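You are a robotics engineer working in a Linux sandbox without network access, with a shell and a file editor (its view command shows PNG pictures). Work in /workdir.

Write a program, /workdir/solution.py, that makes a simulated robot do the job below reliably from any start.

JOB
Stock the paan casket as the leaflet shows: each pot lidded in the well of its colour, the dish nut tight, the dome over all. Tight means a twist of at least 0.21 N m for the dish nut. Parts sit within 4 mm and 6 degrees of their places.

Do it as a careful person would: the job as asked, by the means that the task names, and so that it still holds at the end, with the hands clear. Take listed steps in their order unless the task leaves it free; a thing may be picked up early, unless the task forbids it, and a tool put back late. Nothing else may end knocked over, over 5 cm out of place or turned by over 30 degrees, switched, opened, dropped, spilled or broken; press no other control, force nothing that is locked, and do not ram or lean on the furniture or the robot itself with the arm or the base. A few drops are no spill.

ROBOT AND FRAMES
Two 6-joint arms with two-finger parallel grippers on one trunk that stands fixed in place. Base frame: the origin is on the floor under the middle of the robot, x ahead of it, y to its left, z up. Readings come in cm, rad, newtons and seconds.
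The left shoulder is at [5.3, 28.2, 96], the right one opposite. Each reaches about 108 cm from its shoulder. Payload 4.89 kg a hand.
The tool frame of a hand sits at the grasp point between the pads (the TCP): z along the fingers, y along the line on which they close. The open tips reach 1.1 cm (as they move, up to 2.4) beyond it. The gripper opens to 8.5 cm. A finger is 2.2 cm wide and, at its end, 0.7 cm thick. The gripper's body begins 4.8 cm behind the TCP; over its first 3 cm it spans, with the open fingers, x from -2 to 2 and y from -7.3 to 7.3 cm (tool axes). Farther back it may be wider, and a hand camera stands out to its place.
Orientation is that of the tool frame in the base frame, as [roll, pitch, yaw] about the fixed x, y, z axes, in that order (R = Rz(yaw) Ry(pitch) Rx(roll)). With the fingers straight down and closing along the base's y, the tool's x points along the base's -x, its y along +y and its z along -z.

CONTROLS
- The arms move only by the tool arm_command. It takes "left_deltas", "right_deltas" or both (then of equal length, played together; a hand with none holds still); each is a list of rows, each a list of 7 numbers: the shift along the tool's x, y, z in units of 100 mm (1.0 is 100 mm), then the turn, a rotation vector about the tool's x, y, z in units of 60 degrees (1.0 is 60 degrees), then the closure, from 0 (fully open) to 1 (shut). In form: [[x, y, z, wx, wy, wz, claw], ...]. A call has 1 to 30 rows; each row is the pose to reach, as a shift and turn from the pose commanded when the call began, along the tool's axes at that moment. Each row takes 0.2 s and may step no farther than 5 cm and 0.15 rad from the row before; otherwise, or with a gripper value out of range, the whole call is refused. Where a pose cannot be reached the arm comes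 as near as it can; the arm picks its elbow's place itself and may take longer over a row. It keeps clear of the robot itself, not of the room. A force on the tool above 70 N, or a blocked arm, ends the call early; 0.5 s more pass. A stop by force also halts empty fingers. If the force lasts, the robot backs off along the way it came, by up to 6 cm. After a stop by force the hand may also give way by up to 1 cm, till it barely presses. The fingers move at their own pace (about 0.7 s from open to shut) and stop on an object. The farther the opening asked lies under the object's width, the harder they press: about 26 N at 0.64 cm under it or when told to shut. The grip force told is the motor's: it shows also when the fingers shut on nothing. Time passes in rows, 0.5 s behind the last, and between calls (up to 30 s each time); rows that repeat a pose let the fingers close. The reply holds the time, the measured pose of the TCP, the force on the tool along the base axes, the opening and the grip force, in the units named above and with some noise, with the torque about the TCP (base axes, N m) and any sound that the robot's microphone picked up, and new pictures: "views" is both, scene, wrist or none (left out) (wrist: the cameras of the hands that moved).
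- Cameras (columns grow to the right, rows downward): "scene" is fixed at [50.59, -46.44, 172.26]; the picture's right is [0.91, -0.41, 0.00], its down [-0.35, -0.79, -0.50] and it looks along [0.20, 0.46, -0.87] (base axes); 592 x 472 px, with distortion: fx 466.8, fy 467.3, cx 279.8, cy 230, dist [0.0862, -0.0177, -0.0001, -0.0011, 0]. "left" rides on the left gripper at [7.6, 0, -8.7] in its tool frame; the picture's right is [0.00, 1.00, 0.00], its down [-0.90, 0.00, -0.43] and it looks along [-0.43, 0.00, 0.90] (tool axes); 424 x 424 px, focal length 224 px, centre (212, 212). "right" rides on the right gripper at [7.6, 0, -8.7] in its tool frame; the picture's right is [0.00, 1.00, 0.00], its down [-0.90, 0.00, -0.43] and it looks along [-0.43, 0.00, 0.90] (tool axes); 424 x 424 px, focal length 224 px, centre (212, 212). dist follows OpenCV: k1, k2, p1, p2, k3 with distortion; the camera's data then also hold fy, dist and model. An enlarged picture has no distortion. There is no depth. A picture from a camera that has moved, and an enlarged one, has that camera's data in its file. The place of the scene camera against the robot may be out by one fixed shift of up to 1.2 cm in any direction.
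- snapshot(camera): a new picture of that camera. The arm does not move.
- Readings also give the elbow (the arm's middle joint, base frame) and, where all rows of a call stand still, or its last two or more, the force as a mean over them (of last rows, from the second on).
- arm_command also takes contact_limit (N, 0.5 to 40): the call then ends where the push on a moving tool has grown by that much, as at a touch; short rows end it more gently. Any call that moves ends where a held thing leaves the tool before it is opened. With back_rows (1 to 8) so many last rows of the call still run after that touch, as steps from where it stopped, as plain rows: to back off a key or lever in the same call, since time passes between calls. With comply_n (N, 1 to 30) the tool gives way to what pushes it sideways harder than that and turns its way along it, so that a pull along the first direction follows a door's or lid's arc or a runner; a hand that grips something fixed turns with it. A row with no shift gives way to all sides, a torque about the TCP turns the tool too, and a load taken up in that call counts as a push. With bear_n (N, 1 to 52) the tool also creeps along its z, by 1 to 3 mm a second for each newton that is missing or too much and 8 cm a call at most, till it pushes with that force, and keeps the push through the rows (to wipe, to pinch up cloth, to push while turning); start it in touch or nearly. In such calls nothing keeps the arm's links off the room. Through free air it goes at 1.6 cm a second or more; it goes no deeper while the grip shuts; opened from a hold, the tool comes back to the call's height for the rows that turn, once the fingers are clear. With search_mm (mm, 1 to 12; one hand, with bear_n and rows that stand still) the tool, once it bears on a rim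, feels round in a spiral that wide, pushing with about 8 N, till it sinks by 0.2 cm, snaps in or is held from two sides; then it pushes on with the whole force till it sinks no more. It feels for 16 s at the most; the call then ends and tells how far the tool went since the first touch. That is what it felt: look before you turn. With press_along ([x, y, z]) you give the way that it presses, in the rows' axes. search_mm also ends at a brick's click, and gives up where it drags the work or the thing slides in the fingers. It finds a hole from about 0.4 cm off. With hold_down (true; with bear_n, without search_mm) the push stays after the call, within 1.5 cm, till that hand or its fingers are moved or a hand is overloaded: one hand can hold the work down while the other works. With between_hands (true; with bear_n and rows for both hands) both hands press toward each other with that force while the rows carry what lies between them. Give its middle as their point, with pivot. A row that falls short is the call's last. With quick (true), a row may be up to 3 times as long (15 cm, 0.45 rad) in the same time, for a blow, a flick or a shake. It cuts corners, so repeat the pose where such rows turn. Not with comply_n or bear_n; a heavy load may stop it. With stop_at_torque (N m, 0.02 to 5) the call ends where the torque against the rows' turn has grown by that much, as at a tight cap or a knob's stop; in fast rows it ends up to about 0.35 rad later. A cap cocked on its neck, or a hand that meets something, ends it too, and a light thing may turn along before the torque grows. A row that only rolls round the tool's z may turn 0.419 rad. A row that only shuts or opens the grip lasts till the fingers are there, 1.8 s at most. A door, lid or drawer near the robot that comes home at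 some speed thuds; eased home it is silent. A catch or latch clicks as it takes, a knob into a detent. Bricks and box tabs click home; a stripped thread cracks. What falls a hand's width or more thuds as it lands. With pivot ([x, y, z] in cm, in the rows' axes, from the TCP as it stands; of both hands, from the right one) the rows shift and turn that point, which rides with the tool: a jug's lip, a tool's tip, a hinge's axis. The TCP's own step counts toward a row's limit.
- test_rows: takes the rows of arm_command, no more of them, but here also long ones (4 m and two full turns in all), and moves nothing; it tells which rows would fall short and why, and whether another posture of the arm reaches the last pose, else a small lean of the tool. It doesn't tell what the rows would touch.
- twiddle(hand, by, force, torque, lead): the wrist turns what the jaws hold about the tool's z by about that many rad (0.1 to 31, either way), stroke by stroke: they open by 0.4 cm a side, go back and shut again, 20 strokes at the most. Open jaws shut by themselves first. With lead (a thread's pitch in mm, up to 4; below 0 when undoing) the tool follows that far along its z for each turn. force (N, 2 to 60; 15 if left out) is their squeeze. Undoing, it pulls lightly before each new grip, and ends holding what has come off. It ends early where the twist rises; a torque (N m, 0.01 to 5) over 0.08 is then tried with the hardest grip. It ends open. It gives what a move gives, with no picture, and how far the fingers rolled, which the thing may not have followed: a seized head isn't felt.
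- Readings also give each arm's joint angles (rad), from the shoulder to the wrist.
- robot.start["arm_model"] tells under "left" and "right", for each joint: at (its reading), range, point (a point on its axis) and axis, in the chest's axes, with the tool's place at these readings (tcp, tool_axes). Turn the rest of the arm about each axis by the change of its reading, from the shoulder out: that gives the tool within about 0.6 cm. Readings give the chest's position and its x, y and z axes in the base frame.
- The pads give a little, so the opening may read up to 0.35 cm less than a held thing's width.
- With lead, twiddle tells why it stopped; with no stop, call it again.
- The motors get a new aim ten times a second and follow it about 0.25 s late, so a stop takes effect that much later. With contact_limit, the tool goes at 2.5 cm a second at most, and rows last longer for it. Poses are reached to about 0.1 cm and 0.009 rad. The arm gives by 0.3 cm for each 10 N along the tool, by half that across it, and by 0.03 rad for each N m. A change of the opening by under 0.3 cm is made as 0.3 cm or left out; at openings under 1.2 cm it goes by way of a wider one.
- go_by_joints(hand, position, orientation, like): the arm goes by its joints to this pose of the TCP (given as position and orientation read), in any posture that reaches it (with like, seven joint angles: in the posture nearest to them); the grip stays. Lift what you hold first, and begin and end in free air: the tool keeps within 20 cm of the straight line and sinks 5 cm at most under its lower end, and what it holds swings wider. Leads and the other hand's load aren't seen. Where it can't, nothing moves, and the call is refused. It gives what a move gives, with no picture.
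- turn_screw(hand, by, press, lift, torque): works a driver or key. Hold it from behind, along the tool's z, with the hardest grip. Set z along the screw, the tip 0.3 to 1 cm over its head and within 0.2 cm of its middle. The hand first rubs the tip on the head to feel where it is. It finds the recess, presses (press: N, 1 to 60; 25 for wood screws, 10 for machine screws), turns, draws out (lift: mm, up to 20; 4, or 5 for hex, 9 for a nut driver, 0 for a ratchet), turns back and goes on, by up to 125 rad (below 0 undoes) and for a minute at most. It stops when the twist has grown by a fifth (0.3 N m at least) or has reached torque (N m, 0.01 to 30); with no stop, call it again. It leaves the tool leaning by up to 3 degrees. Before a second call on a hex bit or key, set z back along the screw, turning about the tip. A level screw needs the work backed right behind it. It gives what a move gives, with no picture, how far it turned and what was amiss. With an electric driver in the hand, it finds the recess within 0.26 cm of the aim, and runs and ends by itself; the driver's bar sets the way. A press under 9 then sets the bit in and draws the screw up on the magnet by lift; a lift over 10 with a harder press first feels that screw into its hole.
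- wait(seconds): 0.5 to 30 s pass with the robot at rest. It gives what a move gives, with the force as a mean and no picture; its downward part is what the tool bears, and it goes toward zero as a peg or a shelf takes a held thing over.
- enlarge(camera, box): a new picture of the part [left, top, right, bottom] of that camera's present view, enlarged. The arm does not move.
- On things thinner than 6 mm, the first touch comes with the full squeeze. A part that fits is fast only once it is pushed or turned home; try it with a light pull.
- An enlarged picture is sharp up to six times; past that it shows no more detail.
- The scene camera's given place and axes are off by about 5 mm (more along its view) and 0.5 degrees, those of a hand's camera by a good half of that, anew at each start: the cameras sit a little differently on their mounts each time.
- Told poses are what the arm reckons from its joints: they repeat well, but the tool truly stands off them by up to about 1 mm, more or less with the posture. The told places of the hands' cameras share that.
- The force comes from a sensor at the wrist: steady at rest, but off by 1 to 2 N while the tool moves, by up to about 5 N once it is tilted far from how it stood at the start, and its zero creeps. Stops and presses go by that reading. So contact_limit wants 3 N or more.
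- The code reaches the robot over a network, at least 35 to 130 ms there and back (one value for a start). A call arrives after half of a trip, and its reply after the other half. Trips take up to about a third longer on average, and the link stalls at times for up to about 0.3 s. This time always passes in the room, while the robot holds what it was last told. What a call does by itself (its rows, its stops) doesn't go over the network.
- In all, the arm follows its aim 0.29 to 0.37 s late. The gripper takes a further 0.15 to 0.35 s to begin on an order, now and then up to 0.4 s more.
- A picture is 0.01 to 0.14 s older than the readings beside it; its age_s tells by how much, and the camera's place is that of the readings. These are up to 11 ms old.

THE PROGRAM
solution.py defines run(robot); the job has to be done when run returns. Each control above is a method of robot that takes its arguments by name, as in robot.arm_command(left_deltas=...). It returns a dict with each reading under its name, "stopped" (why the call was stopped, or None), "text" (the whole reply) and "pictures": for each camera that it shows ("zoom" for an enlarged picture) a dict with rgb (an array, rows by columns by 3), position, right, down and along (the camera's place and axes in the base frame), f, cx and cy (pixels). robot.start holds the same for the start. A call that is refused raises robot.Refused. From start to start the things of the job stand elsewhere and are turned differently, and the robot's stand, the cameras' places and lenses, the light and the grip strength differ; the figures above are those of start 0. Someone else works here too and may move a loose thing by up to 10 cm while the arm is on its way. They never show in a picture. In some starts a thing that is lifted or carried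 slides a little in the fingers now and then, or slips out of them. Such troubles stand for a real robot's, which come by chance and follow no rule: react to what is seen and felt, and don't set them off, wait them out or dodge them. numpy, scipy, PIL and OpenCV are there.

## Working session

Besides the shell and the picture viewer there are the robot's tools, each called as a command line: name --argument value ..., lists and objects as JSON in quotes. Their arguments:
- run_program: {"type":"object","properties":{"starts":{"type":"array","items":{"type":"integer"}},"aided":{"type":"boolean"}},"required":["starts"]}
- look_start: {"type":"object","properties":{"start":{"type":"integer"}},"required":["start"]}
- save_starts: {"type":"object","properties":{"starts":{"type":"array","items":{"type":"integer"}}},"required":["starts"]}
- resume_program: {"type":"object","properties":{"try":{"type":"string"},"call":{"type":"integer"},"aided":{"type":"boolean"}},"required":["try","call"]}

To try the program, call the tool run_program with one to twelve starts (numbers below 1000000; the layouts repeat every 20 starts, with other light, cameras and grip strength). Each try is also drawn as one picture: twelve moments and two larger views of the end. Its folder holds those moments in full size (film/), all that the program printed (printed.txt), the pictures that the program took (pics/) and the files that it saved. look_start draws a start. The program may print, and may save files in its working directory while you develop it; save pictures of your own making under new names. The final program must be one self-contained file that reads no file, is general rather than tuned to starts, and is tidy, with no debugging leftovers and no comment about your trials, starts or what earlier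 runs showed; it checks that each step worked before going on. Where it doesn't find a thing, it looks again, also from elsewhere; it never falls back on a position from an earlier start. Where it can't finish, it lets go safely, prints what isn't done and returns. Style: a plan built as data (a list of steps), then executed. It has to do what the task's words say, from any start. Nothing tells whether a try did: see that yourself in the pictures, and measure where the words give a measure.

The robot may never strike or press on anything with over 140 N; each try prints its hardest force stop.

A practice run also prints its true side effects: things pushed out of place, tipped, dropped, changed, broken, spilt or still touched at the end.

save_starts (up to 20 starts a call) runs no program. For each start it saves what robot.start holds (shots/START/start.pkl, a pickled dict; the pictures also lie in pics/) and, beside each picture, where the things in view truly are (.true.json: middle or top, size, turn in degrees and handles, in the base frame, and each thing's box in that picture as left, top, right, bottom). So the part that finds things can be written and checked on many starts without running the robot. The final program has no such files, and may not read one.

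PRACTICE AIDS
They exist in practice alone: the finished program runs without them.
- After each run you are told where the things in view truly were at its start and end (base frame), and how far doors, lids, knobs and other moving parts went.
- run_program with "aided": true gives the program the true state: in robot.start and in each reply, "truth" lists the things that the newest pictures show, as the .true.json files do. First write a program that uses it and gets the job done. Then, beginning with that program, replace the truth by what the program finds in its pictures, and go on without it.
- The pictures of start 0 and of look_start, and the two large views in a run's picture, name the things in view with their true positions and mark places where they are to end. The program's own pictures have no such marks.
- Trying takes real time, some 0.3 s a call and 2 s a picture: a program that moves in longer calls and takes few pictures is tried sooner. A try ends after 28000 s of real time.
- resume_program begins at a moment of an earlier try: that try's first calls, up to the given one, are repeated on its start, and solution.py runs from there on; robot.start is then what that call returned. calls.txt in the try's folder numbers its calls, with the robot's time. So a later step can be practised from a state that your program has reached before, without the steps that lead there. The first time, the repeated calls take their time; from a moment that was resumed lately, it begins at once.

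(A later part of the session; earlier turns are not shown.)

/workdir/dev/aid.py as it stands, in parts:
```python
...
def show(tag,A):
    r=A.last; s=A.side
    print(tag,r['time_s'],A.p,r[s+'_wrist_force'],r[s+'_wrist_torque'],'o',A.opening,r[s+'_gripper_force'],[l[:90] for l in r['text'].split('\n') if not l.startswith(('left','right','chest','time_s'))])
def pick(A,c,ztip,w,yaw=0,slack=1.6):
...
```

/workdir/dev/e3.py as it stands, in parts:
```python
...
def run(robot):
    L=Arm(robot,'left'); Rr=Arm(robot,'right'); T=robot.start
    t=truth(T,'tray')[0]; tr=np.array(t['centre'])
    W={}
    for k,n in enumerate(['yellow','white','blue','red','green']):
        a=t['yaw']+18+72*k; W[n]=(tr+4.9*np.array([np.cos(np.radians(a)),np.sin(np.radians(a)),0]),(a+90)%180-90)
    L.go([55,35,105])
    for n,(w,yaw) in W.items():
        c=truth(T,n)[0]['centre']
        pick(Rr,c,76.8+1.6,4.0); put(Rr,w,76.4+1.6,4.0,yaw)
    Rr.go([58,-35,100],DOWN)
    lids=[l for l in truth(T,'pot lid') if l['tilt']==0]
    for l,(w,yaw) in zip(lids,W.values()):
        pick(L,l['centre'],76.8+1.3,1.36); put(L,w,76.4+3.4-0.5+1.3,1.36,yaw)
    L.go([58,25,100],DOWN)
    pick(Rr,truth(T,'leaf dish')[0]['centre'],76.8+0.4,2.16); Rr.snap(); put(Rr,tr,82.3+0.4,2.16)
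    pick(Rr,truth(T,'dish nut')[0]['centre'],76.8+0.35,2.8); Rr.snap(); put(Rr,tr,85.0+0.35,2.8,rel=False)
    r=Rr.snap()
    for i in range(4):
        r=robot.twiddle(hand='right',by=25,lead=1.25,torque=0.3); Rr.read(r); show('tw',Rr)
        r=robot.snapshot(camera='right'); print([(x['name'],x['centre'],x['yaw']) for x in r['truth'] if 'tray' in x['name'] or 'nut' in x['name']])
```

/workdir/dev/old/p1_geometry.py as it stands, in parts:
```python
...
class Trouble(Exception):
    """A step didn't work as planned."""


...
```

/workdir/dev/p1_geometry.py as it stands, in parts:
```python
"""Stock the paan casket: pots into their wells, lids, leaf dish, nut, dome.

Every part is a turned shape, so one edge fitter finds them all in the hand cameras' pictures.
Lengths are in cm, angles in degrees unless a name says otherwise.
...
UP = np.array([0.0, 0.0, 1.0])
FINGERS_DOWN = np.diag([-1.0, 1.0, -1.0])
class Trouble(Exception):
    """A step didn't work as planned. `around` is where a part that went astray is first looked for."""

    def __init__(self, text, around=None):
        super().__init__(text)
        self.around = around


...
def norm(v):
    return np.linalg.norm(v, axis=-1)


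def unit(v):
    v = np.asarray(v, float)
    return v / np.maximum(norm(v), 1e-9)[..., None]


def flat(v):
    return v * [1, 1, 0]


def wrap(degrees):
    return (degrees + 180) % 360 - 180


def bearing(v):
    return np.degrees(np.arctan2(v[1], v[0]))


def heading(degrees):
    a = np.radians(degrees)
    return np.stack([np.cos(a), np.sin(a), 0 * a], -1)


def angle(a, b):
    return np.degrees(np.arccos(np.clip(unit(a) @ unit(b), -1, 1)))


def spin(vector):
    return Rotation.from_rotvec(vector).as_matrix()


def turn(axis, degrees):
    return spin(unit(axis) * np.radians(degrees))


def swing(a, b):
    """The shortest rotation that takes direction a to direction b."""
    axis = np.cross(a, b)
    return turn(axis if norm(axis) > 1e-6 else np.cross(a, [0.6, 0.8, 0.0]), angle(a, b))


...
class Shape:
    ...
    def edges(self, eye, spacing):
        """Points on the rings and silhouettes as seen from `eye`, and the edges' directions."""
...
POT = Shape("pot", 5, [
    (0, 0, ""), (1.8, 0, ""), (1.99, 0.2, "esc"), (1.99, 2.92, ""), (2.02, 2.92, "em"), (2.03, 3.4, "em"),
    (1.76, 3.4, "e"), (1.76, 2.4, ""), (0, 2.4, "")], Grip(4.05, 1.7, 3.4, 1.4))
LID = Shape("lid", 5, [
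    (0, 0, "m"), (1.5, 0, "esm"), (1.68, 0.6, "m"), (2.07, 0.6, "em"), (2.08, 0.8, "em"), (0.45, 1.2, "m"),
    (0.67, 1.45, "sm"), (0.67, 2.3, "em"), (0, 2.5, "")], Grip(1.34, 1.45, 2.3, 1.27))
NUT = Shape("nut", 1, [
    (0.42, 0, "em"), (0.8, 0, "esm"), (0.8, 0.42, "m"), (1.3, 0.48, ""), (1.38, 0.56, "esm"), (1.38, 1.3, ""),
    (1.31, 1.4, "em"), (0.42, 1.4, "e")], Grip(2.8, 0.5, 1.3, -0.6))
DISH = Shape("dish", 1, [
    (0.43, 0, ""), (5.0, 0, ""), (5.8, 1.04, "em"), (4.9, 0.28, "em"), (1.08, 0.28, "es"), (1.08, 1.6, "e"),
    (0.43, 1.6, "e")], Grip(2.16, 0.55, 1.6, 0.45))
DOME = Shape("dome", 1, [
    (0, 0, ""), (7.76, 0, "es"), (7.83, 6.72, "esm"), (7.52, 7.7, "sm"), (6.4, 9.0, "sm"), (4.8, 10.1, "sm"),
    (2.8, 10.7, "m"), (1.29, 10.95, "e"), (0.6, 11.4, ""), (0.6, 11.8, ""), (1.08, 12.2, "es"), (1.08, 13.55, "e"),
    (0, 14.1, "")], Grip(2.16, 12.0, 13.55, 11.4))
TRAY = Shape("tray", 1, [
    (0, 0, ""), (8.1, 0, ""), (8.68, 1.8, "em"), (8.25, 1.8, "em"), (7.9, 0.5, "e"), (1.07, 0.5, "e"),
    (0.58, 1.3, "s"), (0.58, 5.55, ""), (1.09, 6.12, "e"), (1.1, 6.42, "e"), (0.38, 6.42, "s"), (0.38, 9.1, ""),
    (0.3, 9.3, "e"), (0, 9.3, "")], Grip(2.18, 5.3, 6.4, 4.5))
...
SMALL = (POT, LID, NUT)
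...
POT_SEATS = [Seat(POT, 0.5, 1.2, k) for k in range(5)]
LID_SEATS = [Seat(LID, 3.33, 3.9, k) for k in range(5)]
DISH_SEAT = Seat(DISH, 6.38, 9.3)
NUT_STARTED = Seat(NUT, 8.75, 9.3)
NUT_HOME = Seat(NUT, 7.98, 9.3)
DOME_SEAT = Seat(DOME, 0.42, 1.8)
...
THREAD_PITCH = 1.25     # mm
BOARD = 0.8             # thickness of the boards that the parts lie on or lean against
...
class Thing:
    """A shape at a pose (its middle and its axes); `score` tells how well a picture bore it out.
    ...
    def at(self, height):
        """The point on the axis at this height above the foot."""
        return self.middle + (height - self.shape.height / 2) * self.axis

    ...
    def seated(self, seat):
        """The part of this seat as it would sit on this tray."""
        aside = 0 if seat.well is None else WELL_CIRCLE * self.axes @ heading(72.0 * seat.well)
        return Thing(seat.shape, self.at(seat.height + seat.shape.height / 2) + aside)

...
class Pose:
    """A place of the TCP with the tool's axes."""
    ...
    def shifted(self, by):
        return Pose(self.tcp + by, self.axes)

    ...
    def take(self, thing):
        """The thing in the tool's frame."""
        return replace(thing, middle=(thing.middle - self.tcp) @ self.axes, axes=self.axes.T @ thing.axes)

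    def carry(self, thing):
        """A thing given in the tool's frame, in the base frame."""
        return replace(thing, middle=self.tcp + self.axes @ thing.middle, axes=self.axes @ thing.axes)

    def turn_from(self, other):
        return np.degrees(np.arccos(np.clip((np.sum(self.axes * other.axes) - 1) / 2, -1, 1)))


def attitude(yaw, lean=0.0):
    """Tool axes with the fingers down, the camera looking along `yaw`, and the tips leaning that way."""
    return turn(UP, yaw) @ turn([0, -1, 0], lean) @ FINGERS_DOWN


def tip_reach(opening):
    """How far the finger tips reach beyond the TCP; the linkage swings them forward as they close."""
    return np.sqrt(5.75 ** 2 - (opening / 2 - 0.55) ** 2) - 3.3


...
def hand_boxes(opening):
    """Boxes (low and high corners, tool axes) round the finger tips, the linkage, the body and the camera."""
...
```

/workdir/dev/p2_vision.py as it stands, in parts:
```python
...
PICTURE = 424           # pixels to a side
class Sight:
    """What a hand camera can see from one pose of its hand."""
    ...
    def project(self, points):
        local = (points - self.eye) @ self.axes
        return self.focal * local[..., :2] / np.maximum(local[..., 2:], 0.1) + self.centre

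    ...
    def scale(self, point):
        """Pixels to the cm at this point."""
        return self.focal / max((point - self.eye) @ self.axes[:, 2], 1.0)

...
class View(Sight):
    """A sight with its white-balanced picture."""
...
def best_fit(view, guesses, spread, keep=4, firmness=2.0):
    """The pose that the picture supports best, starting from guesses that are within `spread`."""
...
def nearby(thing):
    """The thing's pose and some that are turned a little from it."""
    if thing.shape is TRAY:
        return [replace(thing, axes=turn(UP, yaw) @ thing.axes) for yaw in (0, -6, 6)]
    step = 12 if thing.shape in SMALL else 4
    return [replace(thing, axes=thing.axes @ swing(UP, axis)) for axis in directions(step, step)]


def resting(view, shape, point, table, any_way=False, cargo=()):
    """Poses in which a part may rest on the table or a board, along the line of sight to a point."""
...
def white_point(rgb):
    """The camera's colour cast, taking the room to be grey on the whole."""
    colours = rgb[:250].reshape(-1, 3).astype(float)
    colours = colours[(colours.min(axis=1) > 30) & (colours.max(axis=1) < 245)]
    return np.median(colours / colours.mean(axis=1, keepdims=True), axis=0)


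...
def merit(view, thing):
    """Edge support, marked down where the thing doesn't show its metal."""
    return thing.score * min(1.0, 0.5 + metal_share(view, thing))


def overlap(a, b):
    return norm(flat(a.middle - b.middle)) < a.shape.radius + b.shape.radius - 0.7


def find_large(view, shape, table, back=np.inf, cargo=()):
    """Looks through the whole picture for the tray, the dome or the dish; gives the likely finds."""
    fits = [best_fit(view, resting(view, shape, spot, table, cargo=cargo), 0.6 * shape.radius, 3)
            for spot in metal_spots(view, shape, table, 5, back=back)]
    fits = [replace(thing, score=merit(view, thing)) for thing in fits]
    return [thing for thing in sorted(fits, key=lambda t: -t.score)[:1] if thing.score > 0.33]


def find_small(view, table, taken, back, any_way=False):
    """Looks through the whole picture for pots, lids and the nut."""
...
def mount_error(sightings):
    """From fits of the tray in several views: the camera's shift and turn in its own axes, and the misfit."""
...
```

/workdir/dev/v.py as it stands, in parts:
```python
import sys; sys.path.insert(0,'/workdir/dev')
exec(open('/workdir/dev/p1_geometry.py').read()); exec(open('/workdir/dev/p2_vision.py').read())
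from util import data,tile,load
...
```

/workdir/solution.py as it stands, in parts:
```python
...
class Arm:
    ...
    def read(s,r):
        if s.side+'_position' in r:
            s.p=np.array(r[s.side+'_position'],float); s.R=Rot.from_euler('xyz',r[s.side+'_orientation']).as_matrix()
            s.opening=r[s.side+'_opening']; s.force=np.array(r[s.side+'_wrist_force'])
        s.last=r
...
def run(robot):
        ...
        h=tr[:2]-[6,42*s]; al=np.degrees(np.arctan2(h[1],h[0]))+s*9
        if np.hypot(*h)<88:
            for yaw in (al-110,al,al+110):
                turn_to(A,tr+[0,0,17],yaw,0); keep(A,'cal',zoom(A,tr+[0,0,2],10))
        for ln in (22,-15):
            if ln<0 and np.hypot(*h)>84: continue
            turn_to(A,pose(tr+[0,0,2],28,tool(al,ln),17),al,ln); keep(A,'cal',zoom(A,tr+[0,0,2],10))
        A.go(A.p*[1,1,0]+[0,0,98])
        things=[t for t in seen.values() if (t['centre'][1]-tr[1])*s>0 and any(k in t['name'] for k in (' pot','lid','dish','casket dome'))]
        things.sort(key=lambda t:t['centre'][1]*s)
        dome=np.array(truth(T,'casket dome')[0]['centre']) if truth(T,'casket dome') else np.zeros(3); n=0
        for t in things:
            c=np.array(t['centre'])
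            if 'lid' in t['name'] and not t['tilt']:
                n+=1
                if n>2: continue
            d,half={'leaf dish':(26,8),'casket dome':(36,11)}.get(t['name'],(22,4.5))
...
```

```bash
cd /workdir/dev; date; sed -i 's|(SIG / np.array|(0.002 / np.array|' p2_vision.py
cat > p3_arm.py <<'E'


# ---------------------------------------------------------------- arms

OPEN = 8.5              # the gripper's widest opening
JOINT_RADIUS = 6.5      # balls of this size cover the wrist and the forearm


class Arm:
    """One arm: its readings, its reach, its moves and its camera."""

    def __init__(self, robot, side):
        self.robot, self.side, self.sign = robot, side, 1 if side == "left" else -1
        model, picture = robot.start["arm_model"][side], robot.start["pictures"][side]
        points, across = np.array(model["point"]), np.array(model["axis"][1])
        links = np.diff([*points[[1, 3, 4, 5, 6]], model["tcp"]], axis=0)
        self.upper, self.fore = norm(np.cross(links[:2], across))
        self.knuckle, self.hand = norm(links[3:])
        self.offset = abs((points[5] - points[0]) @ across)
        self.base = robot.start["chest position"] + points[0]
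        self.read(robot.start)
        self.asked = OPEN
        self.load = None
        eye, axes = self.told(picture)
        self.mount = (eye - self.pose.tcp) @ self.pose.axes, self.pose.axes.T @ axes
        self.mount_error = np.zeros(3), np.zeros(3)
        self.focal, self.white = picture["f"], white_point(picture["rgb"])

    def read(self, reply):
        def reading(name):
            return np.array(reply[f"{self.side}_{name}"], float)
        self.pose = Pose(reading("position"), Rotation.from_euler("xyz", reading("orientation")).as_matrix())
        self.opening, self.torque = round(float(reading("opening")), 1), reading("wrist_torque")
        self.stopped = reply["stopped"]

    def call(self, control, **arguments):
        try:
            reply = getattr(self.robot, control)(**arguments)
        except self.robot.Refused as refusal:
            raise Trouble(f"the robot refused a call: {refusal}") from refusal
        if f"{self.side}_position" in reply:
            self.read(reply)
        return reply

    def aim(self, point):
        """The heading of the arm's plane when the wrist is over this point."""
        out = flat(point - self.base)
        return bearing(out) + self.sign * np.degrees(np.arcsin(self.offset / max(norm(out), self.offset)))

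    def posture(self, pose):
        """By how much the arm could stretch farther at this pose, and points along its wrist and forearm."""
        wrist = pose.back(self.hand).tcp
        across = heading(self.aim(wrist) + 90)
        ahead = unit(np.cross(pose.axes[:, 2], across))
        second = wrist - self.knuckle * ahead
        first = second + self.sign * self.offset * across
        span, along = norm(first - self.base), unit(first - self.base)
        spare = self.upper + self.fore - span
        if angle(-pose.axes[:, 0], ahead) > 160 or min(wrist[0], second[0]) < self.base[0] + 24:
            spare = -np.inf
        cosine = np.clip((span ** 2 + self.upper ** 2 - self.fore ** 2) / (2 * span * self.upper), -1, 1)
        elbow = self.base + self.upper * (cosine * along + np.sqrt(1 - cosine ** 2) * np.cross(along, across))
        return spare, np.array([wrist, second, *np.linspace(second, first, 3)[1:], *np.linspace(first, elbow, 6)[1:4]])

    def spare(self, pose):
        return self.posture(pose)[0]

    def within_reach(self, pose, margin=1.0):
        """The pose, drawn toward the shoulder as far as it takes."""
        for _ in range(3):
            lack = margin - self.spare(pose)
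            if 0 < lack < np.inf:
                pose = pose.shifted(lack * unit(flat(self.base - pose.tcp)))
        return pose

    def yaw_and_lean(self, pose):
        """The tool's yaw, counted through the arm's heading, and its lean as a rotation vector behind the yaw."""
        level = swing(pose.axes[:, 2], -UP) @ pose.axes
        ahead = self.aim(pose.back(self.hand).tcp)
        yaw = ahead + wrap(bearing(-level[:, 0]) - ahead)
        return yaw, Rotation.from_matrix(turn(UP, -yaw) @ pose.axes @ FINGERS_DOWN).as_rotvec()

    def line(self, start, goal, pace):
        """Poses for the rows of a straight move, `pace` cm apart, that begins and ends gently."""
        (yaw, lean), (last_yaw, last_lean) = self.yaw_and_lean(start), self.yaw_and_lean(goal)
        turning = np.hypot(np.radians(last_yaw - yaw), norm(last_lean - lean)) / min(0.11, pace / 12)
        count = int(np.ceil(max(norm(goal.tcp - start.tcp) / pace, turning, 0.1))) + 2
        speeds = np.minimum(np.minimum(np.arange(count), np.arange(count)[::-1]) + 1, 3)
        return [Pose(start.tcp + t * (goal.tcp - start.tcp),
                     turn(UP, yaw + t * (last_yaw - yaw)) @ spin(lean + t * (last_lean - lean)) @ FINGERS_DOWN)
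                for t in np.cumsum(speeds) / speeds.sum()]

    def follow(self, poses, **options):
        """Runs through the poses; tells why the arm stopped short, if it did."""
        for first in range(0, len(poses), 24):
            rows = [[*(pose.tcp - self.pose.tcp) @ self.pose.axes / 10,
                     *Rotation.from_matrix(self.pose.axes.T @ pose.axes).as_rotvec() / np.radians(60),
                     1 - self.asked / OPEN] for pose in poses[first:first + 24]]
            self.call("arm_command", **{f"{self.side}_deltas": np.array(rows).tolist()}, **options)
            if self.stopped:
                break
        return self.stopped

    def glide(self, goal, pace=2.0, **options):
        return self.follow([*self.line(self.pose, goal, pace), goal], **options)

    def set_opening(self, opening):
        self.asked = min(opening, OPEN)
        self.follow([self.pose])

    @staticmethod
    def told(picture):
        left, _, right = np.linalg.svd(np.stack([picture["right"], picture["down"], picture["along"]], 1))
        return np.array(picture["position"], float), left @ right

    def camera(self, pose):
        """The camera's true place and axes at this pose of the hand."""
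        axes = pose.axes @ self.mount[1]
        return pose.tcp + pose.axes @ self.mount[0] + axes @ self.mount_error[0], axes @ spin(self.mount_error[1])

    def facing(self, point, axes, distance, ahead):
        """The pose from which the camera sees a point at this distance, `ahead` degrees off the tool's z."""
        return Pose(point - axes @ (self.mount[0] + distance * turn([0, -1, 0], ahead) @ UP), axes)

    def sight(self, pose, blockers=()):
        return Sight(*self.camera(pose), self.focal, np.full(2, PICTURE / 2), pose, self.opening, blockers)

    def view(self, blockers=(), point=None, half=None):
        """Takes a picture: the whole, or enlarged to `half` cm round a point."""
        if point is None:
            picture = self.call("snapshot", camera=self.side)["pictures"][self.side]
        else:
            sight = self.sight(self.pose)
            reach = np.clip(half * sight.scale(point) / np.cos(np.radians(
                min(40, angle(point - sight.eye, sight.axes[:, 2])))), 25, PICTURE / 2)
            middle = np.clip(sight.project(point), reach, PICTURE - reach)
            box = [int(v) for v in (*middle - reach, *middle + reach)]
            picture = self.call("enlarge", camera=self.side, box=box)["pictures"]["zoom"]
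        eye, axes = self.told(picture)
        self.pose = Pose(eye - axes @ self.mount[1].T @ self.mount[0], axes @ self.mount[1].T)
        return View(picture["rgb"] / self.white, *self.camera(self.pose), picture["f"],
                    np.array([picture["cx"], picture["cy"]]) - 0.5, self.pose, self.opening, blockers)


class Room:
    """What an arm has to keep clear of: things, a level `floor`, and whatever stands behind `back`."""

    def __init__(self, things, floor, back):
        self.solids = [solid for thing in things for solid in thing.solids()]
        self.clouds = [solid.outward(solid.shape.cloud) for solid in self.solids]
        self.floor, self.back = floor, back

    def clearance(self, arm, pose, opening, load=None, enough=2.5):
        """The smallest gap round the arm, the hand and its load. The finger tips may go down to the floor."""
        boxes, joints = hand_boxes(opening), arm.posture(pose)[1]
        if load:
            cloud = load.outward(load.shape.cloud)
            boxes = np.concatenate([boxes, [[cloud.min(axis=0), cloud.max(axis=0)]]])
        middles, halves = boxes.mean(axis=1), (boxes[:, 1] - boxes[:, 0]) / 2
        places, spans = pose.tcp + middles @ pose.axes.T, halves @ np.abs(pose.axes.T)
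        gap = min(enough, (places - spans)[2:, 2].min() - self.floor, self.back - (places + spans)[:, 0].max(),
                  joints[:, 2].min() - JOINT_RADIUS - self.floor, self.back - joints[:, 0].max() - JOINT_RADIUS)
        for solid, cloud in zip(self.solids, self.clouds):
            limit = gap + solid.shape.size
            near = norm(np.maximum(np.abs((solid.middle - pose.tcp) @ pose.axes - middles) - halves, 0)) < limit
            if near.any():
                local = ((cloud - pose.tcp) @ pose.axes)[:, None]
                gap = min(gap, norm(np.maximum(np.abs(local - middles[near]) - halves[near], 0)).min())
            near = norm(joints - solid.middle) - JOINT_RADIUS < limit
            if near.any():
                gap = min(gap, norm(cloud[:, None] - joints[near]).min() - JOINT_RADIUS)
        return gap

    def route(self, arm, goal, level):
        """Waypoints to the goal, as low as is clear. Long ways keep the tips and the load above `level`."""
        def gap(pose):
            return self.clearance(arm, pose, max(arm.opening, round(arm.asked, 1)), arm.load)

        def raised(pose, height, margin):
            up = pose.shifted(max(0.0, height - pose.tcp[2]) * UP)
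            return arm.within_reach(up, margin) if up.tcp[2] > pose.tcp[2] or margin > 1 else pose

        def hang(pose):
            return max(2.5, pose.tcp[2] - pose.carry(arm.load).bottom if arm.load else 0)

        start = arm.pose
        needed = min(2.0, gap(start), gap(goal)) - 0.15
        lowest = min(start.tcp[2], goal.tcp[2])
        if norm(flat(goal.tcp - start.tcp)) > 5:
            lowest = max(lowest, level + hang(start), level + hang(goal))
        for margin, lift in itertools.product((1.0, 6.0), (0, 3, 6, 10, 15, 21)):
            points = [start]
            for pose in (raised(start, lowest + lift, margin), raised(goal, lowest + lift, margin), goal):
                if pose is goal or min(norm(pose.tcp - points[-1].tcp), norm(pose.tcp - goal.tcp)) > 0.3:
                    points.append(pose)
            poses = [pose for a, b in zip(points, points[1:]) for pose in arm.line(a, b, 2.5)]
            if all(arm.spare(pose) > -1 or arm.spare(pose) == -np.inf for pose in poses):
                if all(gap(pose) >= needed for pose in poses):
                    return points
        raise Trouble("there is no clear way for the arm")


def grasps(arm, part, floor, leans):
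    """Poses that take the part across its grip, each with its lean to the part's axis and its bite."""
    grip = part.shape.grip
    middle, length = (grip.low + grip.high) / 2, grip.high - grip.low
    centre, tilted = part.at(middle), swing(UP, part.axis)
    first = bearing(part.axis) if part.tilt > 4 else arm.aim(centre)
    for lean, yaw in itertools.product(leans, first + np.arange(0, 360, 15)):
        axes = tilted @ attitude(yaw, lean)
        if axes[2, 2] > -0.45:
            continue
        cosine, options = np.cos(np.radians(lean)), []
        for aside in (0.0, -0.4, 0.4):
            corners = np.outer([aside - 1.1, aside + 1.1], axes[:, 0])
            depth = min(length / 2 * cosine + 0.3, (middle - grip.limit + (corners @ part.axis).min()) / cosine,
                        (centre[2] + corners[:, 2].min() - (grip.width / 2 + 1.3) * abs(axes[2, 1]) - floor)
                        / -axes[2, 2])
            options.append((depth - 0.25 * abs(aside), depth, aside))
        _, depth, aside = max(options)
        bite = length / 2 * cosine + depth
        if bite > 0.35:
            yield Pose(centre + axes @ [aside, 0, depth - tip_reach(grip.width)], axes), lean, bite


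def placings(load, target, first):
    """Poses that set a load (in the tool's frame) down as the target stands, from the yaw `first` on."""
    upright = swing(FINGERS_DOWN @ load.axis, UP) @ FINGERS_DOWN
    for yaw in first + np.arange(0, 360, 15):
        axes = turn(UP, yaw) @ upright
        yield Pose(target.middle - axes @ load.middle, axes)


def cheapest(options, surcharge):
    """Of (cost, option) pairs, the one that is cheapest with its surcharge, which is dear to work out."""
    best = np.inf, None
    for cost, option in sorted(options, key=lambda pair: pair[0]):
        if cost >= best[0]:
            break
        best = min(best, (cost + surcharge(option), option), key=lambda pair: pair[0])
    return best


def tightness(gap, wanted):
    """The cost of working with this gap round the hand."""
    return np.inf if gap < 0.12 else 3 * max(0.0, 1 - gap / wanted) ** 2
E
cat > p4_job.py <<'E'


# ---------------------------------------------------------------- the job

WORKTOP = 76.0          # first guess of the table's height; the tray's fit replaces it
TALLEST = 16.5          # no part reaches higher over the table
CARRY = 11.0            # loads and finger tips travel this high over the table, clear of the post
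DEPTH = 19.0            # the work area ends this far behind the tray; the leaflet and the crockery stand there
SURE = 0.47             # a fit with this score is believed
TWIST = 0.3             # N m, to which the nut is tightened
LEAST_TWIST = 0.24      # N m, that it must then be felt to bear
SLACK = 1.4             # the fingers open by this much more than a grip's width to take it
RELEASE = 0.6           # and by this much to let it go
REACH = {POT: 1.0, LID: -2.0, DISH: 1.0, NUT: 1.0, DOME: -6.0}   # stretch to spare straight over the post


class Job:
    """What the robot knows of the table, and the steps that it takes."""

    def __init__(self, robot):
        self.arms = [Arm(robot, "right"), Arm(robot, "left")]
        self.table = WORKTOP
        self.tray = None
        self.home = None            # where the tray stood when first seen
        self.slid = False
        self.loose = []             # parts that lie about
        self.level_spots = []       # places where a part stood level
        self.pairing = None         # the colour of the pot for each well

    # ---- what stands where

    @property
    def back(self):
        return np.inf if self.home is None else self.home[0] + DEPTH

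    def things(self, *but):
        return [thing for thing in (self.tray, *self.loose) if thing and thing not in but]

    def missing(self, shape):
        known = [*self.loose, *self.tray.cargo, *(arm.load for arm in self.arms if arm.load)]
        return shape.count - sum(thing.shape is shape for thing in known)

    def room(self, *but):
        known = self.tray and self.missing(DOME) <= 0
        return Room(self.things(*but), self.table + (BOARD if known else TALLEST), self.back)

    def blockers(self, arm, pose, *but):
        solids = [solid for thing in self.things(*but) for solid in thing.solids()]
        return solids + ([pose.carry(arm.load)] if arm.load and arm.load not in but else [])

    def nearest_first(self, point):
        return sorted(self.arms, key=lambda arm: norm(flat(point - arm.base)))

    # ---- getting about

    def travel(self, arm, goal, opening=None):
        """Takes the hand to the goal through free air, with the other arm out of the way."""
        for other in self.arms:
            if other is not arm and norm(other.pose.tcp - self.parking(other).tcp) > 3:
                self.drive(other, self.parking(other))
        if opening is not None:
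            arm.asked = min(opening, OPEN)
        self.drive(arm, goal)

    def parking(self, arm):
        place = flat(arm.base) + [41, 6 * arm.sign, self.table + 32]
        axes = attitude(0)
        return Pose(place, swing(axes @ arm.load.axis, UP) @ axes if arm.load else axes)

    def drive(self, arm, goal):
        points = self.room().route(arm, goal, self.table + CARRY)
        pace = 2.5 if arm.load else 4.0
        arm.follow([pose for a, b in zip(points, points[1:]) for pose in arm.line(a, b, pace)] + [goal])
        if not arm.stopped and norm(arm.pose.tcp - goal.tcp) > 0.25:
            arm.glide(goal)
        if arm.stopped or norm(arm.pose.tcp - goal.tcp) > 1 or arm.pose.turn_from(goal) > 4:
            raise Trouble(f"the {arm.side} arm fell short of its goal ({arm.stopped})")

    def rise(self, arm):
        """Lifts the hand straight out of its work, till the tips or the load are at carrying height."""
        lowest = arm.pose.carry(arm.load).bottom if arm.load else arm.pose.tcp[2] - 2.5
        height = self.table + CARRY - lowest
        if height > 0.3:
            near = arm.pose.shifted(min(height, 2.0) * UP) if arm.load else arm.pose.back(min(height, 3.0))
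            far = arm.within_reach(near.shifted((arm.pose.tcp[2] + height - near.tcp[2]) * UP), 0.3)
            if arm.follow([*arm.line(arm.pose, near, 0.7), *arm.line(near, far, 2.0), far]):
                raise Trouble(f"the lift was stopped ({arm.stopped})")

    # ---- looking

    def overlook(self, arm, point, yaw, lean, half=None):
        """A picture of the table round a point, from high up."""
        for more in (0, 10, 20):
            pose = arm.facing(point, attitude(yaw, lean + more), 48, 12)
            if arm.spare(pose) > 1:
                break
        self.travel(arm, arm.within_reach(pose), OPEN)
        return arm.view((), point if half else None, half)

    def vantages(self, arm, thing):
        """Poses for close looks at a thing, best first, each from another side than those before."""
        room, options, used = self.room(), [], []
        nearest = 16 + 2 * thing.shape.size
        for yaw, lean, farther in itertools.product(range(-90, 91, 30), (0, 12, 25), (0, 6, 13)):
            pose = arm.facing(thing.middle, attitude(arm.aim(thing.middle) + yaw, lean), nearest + farther, 18)
            slant = angle(arm.camera(pose)[0] - thing.middle, thing.axis)
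            if arm.spare(pose) > 1:
                cost = 0.05 * abs(slant - (44 if thing.shape in SMALL else 25)) + 0.08 * farther
                options.append((cost + 0.006 * pose.turn_from(arm.pose), pose))

        def hindrance(pose):
            if room.clearance(arm, pose, OPEN) < 2.0 or any(pose.turn_from(other) < 40 for other in used):
                return np.inf
            return 4 * (1 - arm.sight(pose, self.blockers(arm, pose, thing)).share(thing))

        while pose := cheapest(options, hindrance)[1]:
            used.append(pose)
            yield pose

    def look_at(self, arm, thing, spread=1.5, firmness=2.0):
        """A picture of a known thing from where the hand is, and the thing's pose fitted to it."""
        view = arm.view(self.blockers(arm, arm.pose, thing), thing.middle, thing.shape.size + spread + 0.3)
        return view, best_fit(view, nearby(thing), spread, 2, firmness)

    def inspect(self, guess):
        """Looks closely at what may be a part; gives what it is, or nothing."""
        for arm in self.nearest_first(guess.middle):
            for count, pose in enumerate(itertools.islice(self.vantages(arm, guess), 3)):
                self.travel(arm, pose, OPEN)
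                view, thing = self.look_at(arm, guess, 2.0)
                if thing.score < 0.62:
                    shapes = SMALL if guess.shape in SMALL else [guess.shape]
                    fits = [best_fit(view, resting(view, shape, guess.middle, self.table, True), 2.0, 3)
                            for shape in shapes]
                    thing = max([thing, *fits], key=lambda t: merit(view, t))
                if merit(view, thing) >= SURE:
                    slant = angle(view.eye - thing.middle, thing.axis)
                    colour = view.colour(thing) if 32 < slant < 148 else None
                    if thing.shape is not POT or colour is not None:
                        return replace(thing, colour=colour)
                elif count or thing.score < 0.25:
                    return None
        return None

    def look_at_tray(self, arm, spread=1.5):
        """Fits the tray from where the hand is; tells whether it showed near its last known place."""
        view, tray = self.look_at(arm, self.tray, spread, 3.0)
        if tray.score >= SURE:
            self.tray = self.with_wells_named(view, tray)
        return tray.score >= SURE

    @staticmethod
    def well_colours(view, tray):
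        solids = tray.solids()
        colours = [view.colour(well, solids) for well in solids[1:6]]
        return np.array([[np.nan] * 2 if colour is None else colour for colour in colours])

    def with_wells_named(self, view, tray):
        """The tray turned by those fifths that bring each well's colour to its known place."""
        if tray.colour is None or len(tray.cargo) >= 10:
            return tray
        colours = self.well_colours(view, replace(tray, cargo=()))
        errors = [np.nansum(norm(np.roll(colours, -k, axis=0) - tray.colour)) + 0.6 * (k > 0) for k in range(5)]
        return replace(tray, axes=tray.axes @ turn(UP, 72 * np.argmin(errors)))

    # ---- steps: finding things

    def find_tray(self):
        """Finds the tray from high up, with a hand that is free, and then looks at it closely."""
        last, free = self.tray, [arm for arm in self.arms if not arm.load]
        middle = flat(sum(arm.base for arm in self.arms) / 2) + [76, 0, 0] if last is None else flat(last.middle)
        for ahead, higher, arm in itertools.product((0, -14, 10), (0, -5, 5) if last is None else (0,), free):
            point = middle + [ahead, 6 * arm.sign, self.table + higher]
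            view = self.overlook(arm, point, -15 * arm.sign, 10)
            for guess in find_large(view, TRAY, self.table + higher, cargo=last.cargo if last else ()):
                self.tray = replace(guess, colour=last and last.colour)
                for pose in itertools.islice(self.vantages(arm, self.tray), 2):
                    self.travel(arm, pose)
                    view, tray = self.look_at(arm, self.tray, 2.5, 0.5)
                    if tray.score >= SURE:
                        self.tray = self.with_wells_named(view, tray)
                        if last is None:
                            self.home, self.table = tray.middle, tray.bottom
                        return
                self.tray = last
        raise Trouble("the tray isn't to be seen")

    def calibrate(self, arm):
        """Works out how the camera sits on the hand from looks at the tray from several sides."""
        arm.mount_error, sightings = (np.zeros(3), np.zeros(3)), []
        for yaw, lean, distance in ((-105, 0, 27), (-30, -15, 30), (0, 25, 42), (30, 20, 27), (105, 0, 27)):
            point = self.tray.at(2.0)
            wanted, room = attitude(arm.aim(point) + yaw * arm.sign, lean), self.room()
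            outward = np.cross(point - arm.base, UP)
            poses = [arm.facing(point, turn(outward, more) @ wanted, distance + farther, 17)
                     for more in range(0, 41, 5) for farther in (0, 4, 8)]
            for pose in poses:
                if arm.spare(pose) > 1 and room.clearance(arm, pose, OPEN) > 1:
                    self.travel(arm, pose, OPEN)
                    view, tray = self.look_at(arm, self.tray, 2.0, 0.5)
                    if tray.score < SURE:
                        raise Trouble("the tray isn't where it was")
                    sightings.append((view, tray))
                    break
        if len(sightings) < 4:
            raise Trouble("the tray can't be seen from enough sides")
        shift, rotation, middle, misfit = mount_error(sightings)
        if misfit > 0.07:
            raise Trouble("the looks at the tray don't agree")
        arm.mount_error = shift, rotation
        self.tray = replace(self.tray, middle=middle)
        self.table = self.tray.bottom
        if self.tray.colour is None:
            colours = np.array([self.well_colours(view, tray) for view, tray in sightings])
            if np.isnan(colours).all(axis=0).any():
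                raise Trouble("a well's colour didn't show")
            self.tray.colour = np.nanmedian(colours, axis=0)

    def calibrate_camera(self, side):
        self.calibrate(next(arm for arm in self.arms if arm.side == side))

    def scan(self, arm, point, yaw, lean):
        """Looks over a stretch of the table: forgets parts that have gone, and gives what may be new ones."""
        view = self.overlook(arm, point, yaw, lean, 24)
        for thing in list(self.loose):
            view.blockers = self.blockers(arm, arm.pose, thing)
            if view.share(thing) > 0.8 and best_fit(view, [thing], 0.6, 1).score < 0.25:
                self.loose.remove(thing)
        view.blockers, found = [], []
        for shape in (DOME, DISH):
            if self.missing(shape) > 0:
                found += find_large(view, shape, self.table, self.back)
        if any(self.missing(shape) > 0 for shape in SMALL):
            taken = self.things() + [thing for thing in found if thing.score > SURE]
            found += find_small(view, self.table, taken, self.back - 3, any_way=bool(self.level_spots))
        return found

    def take_stock(self, around=None):
        """Finds every part that isn't on the tray, beginning round a given point."""
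        def lacking():
            return [shape for shape in (DOME, DISH, *SMALL) if self.missing(shape) > 0]

        def spot(ahead, aside):
            return flat(self.home) + [ahead, aside, self.table + 1]

        rounds = [[(arm, spot(ahead, aside * arm.sign), yaw * arm.sign, lean) for arm in self.arms]
                  for ahead, aside, yaw, lean in ((-8, 30, 0, 5), (-8, 30, 35, 18), (-5, 6, -20, 8),
                                                  (-12, 42, -30, 0), (0, 34, 60, 10))]
        if around is not None:
            arm = self.nearest_first(around)[0]
            rounds.insert(0, [(arm, flat(around) + (self.table + 1) * UP, arm.aim(around), 5)])
        for looks in rounds:
            guesses = []
            for look in looks if lacking() else ():
                guesses += [new for new in self.scan(*look) if not any(overlap(new, old) for old in guesses)]
            guesses.sort(key=lambda t: (t.shape is not DOME, t.score < 0.4, -t.middle[1]))
            self.loose += guesses
            try:
                while guesses:
                    pending = [guess.shape for guess in guesses]
                    wanted = any(self.missing(shape) + pending.count(shape) > 0 for shape in REACH)
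                    thing = self.inspect(guesses[0]) if wanted else None
                    self.loose.remove(guesses.pop(0))
                    if thing and not any(overlap(thing, old) for old in self.loose if old not in guesses):
                        self.loose.append(thing)
            finally:
                self.loose = [thing for thing in self.loose if thing not in guesses]
            self.loose.sort(key=lambda t: -t.score)
            for thing in self.loose[::-1]:
                if self.missing(thing.shape) < 0:
                    self.loose.remove(thing)
        if lacking():
            raise Trouble("not found: " + ", ".join(shape.name for shape in lacking()))

    def pairs(self, seats):
        """The loose parts that belong to these free seats, as (part, seat); pots go by their colours."""
        parts = [thing for thing in self.loose if thing.shape is seats[0].shape]
        if seats[0].shape is not POT:
            return [(part, seats[0]) for part in parts]
        errors = [(sum(norm(pot.colour - self.tray.colour[seat.well]) ** 2 for pot, seat in zip(order, seats)), order)
                  for order in itertools.permutations(parts)]
        return list(zip(min(errors, key=lambda pair: pair[0])[1], seats))

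    # ---- planning a part's way

    def best_placing(self, arm, load, target, room, near=None):
        """The cost and the pose of the best way to set the load down as the target stands."""
        opening, above = load.shape.grip.width + RELEASE, (self.table + CARRY - target.bottom) * UP
        aside = flat(target.middle - self.tray.middle)
        first = bearing(aside) if norm(aside) > 1 else arm.aim(target.middle)
        options = []
        for pose in placings(load, target, first):
            spare = min(arm.spare(pose), arm.spare(pose.shifted(above)))
            if spare > 0.4:
                yaw = abs(arm.yaw_and_lean(pose)[0] - arm.aim(pose.tcp))
                options.append((0.003 * yaw + (0.02 * pose.turn_from(near) if near else 0) + 0.3 / spare, pose))

        def narrowness(pose):
            cost = 0
            for share in (0, 0.2, 0.45, 1):
                if cost < np.inf:
                    gap = room.clearance(arm, pose.shifted(share * above), opening, enough=1.0)
                    cost = max(cost, tightness(gap, 1.0))
            return cost

        return cheapest(options, narrowness)

    def best_grasp(self, arm, part, target, near=None):
        """The cost and the pose of the best grasp from which the part can be set down as the target stands."""
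        if part.tilt < 4:
            part = replace(part, axes=np.eye(3))
        floor = max(part.bottom, self.table + BOARD) if 4 <= part.tilt < 80 else part.bottom
        room, opening, onward = self.room(part), part.shape.grip.width + SLACK, {}
        leans = (0, 10, -10, 20, -20, 30, -30) + ((45, -45, 60, -60) if part.shape in SMALL else ())
        options = []
        for pose, lean, bite in grasps(arm, part, floor + 0.13, leans):
            spare = min(arm.spare(pose), arm.spare(pose.back(9)))
            if spare > 0.6:
                slant, yaw = angle(pose.axes[:, 2], -UP), abs(arm.yaw_and_lean(pose)[0] - arm.aim(pose.tcp))
                cost = 0.03 * abs(lean) + 0.02 * slant + 0.004 * yaw + 0.7 / bite + 0.5 / spare
                cost += 2 * abs(pose.axes[2, 1]) + (0.02 * pose.turn_from(near) if near else 0)
                options.append((cost, (pose, lean)))

        def surcharge(option):
            pose, lean = option
            if lean not in onward:
                onward[lean] = self.best_placing(arm, pose.take(part), target, room)[0]
            cost = onward[lean]
            for back, wanted in ((0, 1.2), (4, 1.5), (9, 2.0)):
                if cost < np.inf:
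                    cost += tightness(room.clearance(arm, pose.back(back), opening, enough=wanted), wanted) / (1 + back / 4)
            return cost

        cost, option = cheapest(options, surcharge)
        return cost, option and option[0]

    # ---- taking and setting down

    def approach(self, arm, grasp, width):
        """Feels its way down from over a grasp, and shuts the fingers on what is `width` wide."""
        if not arm.glide(grasp.back(1.8), 0.5, contact_limit=6):
            arm.glide(grasp, 0.22, contact_limit=3.5)
        short = (grasp.tcp - arm.pose.tcp) @ grasp.axes[:, 2]
        if arm.stopped and short > 0.6:
            raise Trouble("the fingers met something on their way")
        if arm.stopped:
            arm.glide(arm.pose.back(0.12 + tip_reach(width) - tip_reach(arm.opening)), 0.3)
        arm.set_opening(0)
        if not -0.5 < arm.opening - width < 0.35:
            arm.set_opening(width + SLACK)
            raise Trouble(f"the fingers didn't close on a part {width} cm wide")

    def pick(self, arm, part, grasp, target):
        """Takes the part, after looks from right over the grasp, and lifts it."""
        width = part.shape.grip.width
        for _ in range(3):
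            self.travel(arm, grasp.back(9), width + SLACK)
            seen = self.look_at(arm, part)[1]
            self.loose.remove(part)
            if seen.score < SURE:
                raise Trouble(f"the {part.shape.name} isn't where it was", part.middle)
            self.loose.append(part := seen)
            grasp = self.best_grasp(arm, part, target, grasp)[1]
            if grasp is None:
                raise Trouble(f"the {part.shape.name} can't be taken as it lies")
            if norm(grasp.back(9).tcp - arm.pose.tcp) < 2 and grasp.turn_from(arm.pose) < 12:
                break
        self.travel(arm, grasp.back(7))
        self.loose.remove(part)
        try:
            self.approach(arm, grasp, width)
        except Trouble as trouble:
            raise Trouble(str(trouble), part.middle) from trouble
        if part.tilt < 3 and part.bottom < self.table + BOARD + 0.3:
            self.level_spots.append(part)
        load = arm.pose.take(part)
        arm.load = replace(load, middle=load.middle * [1, 0, 1], axes=swing(load.axis, load.axis * [1, 0, 1]) @ load.axes)
        self.rise(arm)
        self.look_at_load(arm)

    def look_at_load(self, arm):
        """Sees how the part sits in the fingers."""
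        if abs(arm.opening - arm.load.shape.grip.width) > 0.6:
            raise Trouble(f"the {arm.load.shape.name} has left the fingers")
        part = arm.pose.carry(arm.load)
        view = arm.view((), part.middle, part.shape.size + 1.2)
        fit = best_fit(view, nearby(part), 1.0, 2, 0.5)
        if fit.score < 0.55:
            guesses = [replace(part, middle=part.middle + deeper * arm.pose.axes[:, 2],
                               axes=turn(arm.pose.axes[:, 1], pitch) @ part.axes)
                       for deeper in (-0.5, 0.5, 1.0) for pitch in range(-45, 46, 9)]
            fit = max(fit, best_fit(view, guesses, 1.2, 4, 0.5), key=lambda t: t.score)
        if fit.score < 0.35:
            raise Trouble(f"the {part.shape.name} doesn't show in the fingers")
        arm.load = arm.pose.take(fit)

    def tray_vantage(self, arm, above):
        """A pose near `above` from which the camera sees enough of the tray past the load."""
        room, options = self.room(), []
        axis = arm.load.middle @ above.axes.T + above.tcp
        for yaw, aside in itertools.product(range(-135, 136, 45), (0, 4, 8, 12)):
            axes = turn(UP, yaw) @ above.axes
            pose = Pose(axis - axes @ arm.load.middle - aside * unit(flat(axes[:, 0])), axes)
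            if arm.spare(pose) > 0.3:
                options.append((0.01 * abs(yaw) + 0.06 * aside, pose))

        def hindrance(pose):
            if norm(pose.tcp - above.tcp) > 0.01 and room.clearance(arm, pose, arm.opening, arm.load) < 1.2:
                return np.inf
            return 15 * max(0.0, 0.38 - arm.sight(pose, self.blockers(arm, pose, self.tray)).share(self.tray))

        return cheapest(options, hindrance)[1] or above

    def line_up(self, arm, seat):
        """Brings the load right over its seat, by fresh looks at both; gives the pose that seats it."""
        goal, fresh = None, False
        for _ in range(6):
            goal = self.best_placing(arm, arm.load, self.tray.seated(seat), self.room(), goal)[1]
            if goal is None:
                if not self.bring_tray_near():
                    raise Trouble(f"the {seat.shape.name} can't be set down as it is held")
                fresh = False
                continue
            above = goal.shifted((self.table + CARRY - self.tray.seated(seat).bottom) * UP)
            if fresh:
                self.travel(arm, above)
                return goal
            before = self.tray.seated(seat).middle
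            self.travel(arm, self.tray_vantage(arm, above))
            held = arm.pose.carry(arm.load)
            self.look_at_load(arm)
            if self.look_at_tray(arm):
                fresh = norm(self.tray.seated(seat).middle - before) < 1
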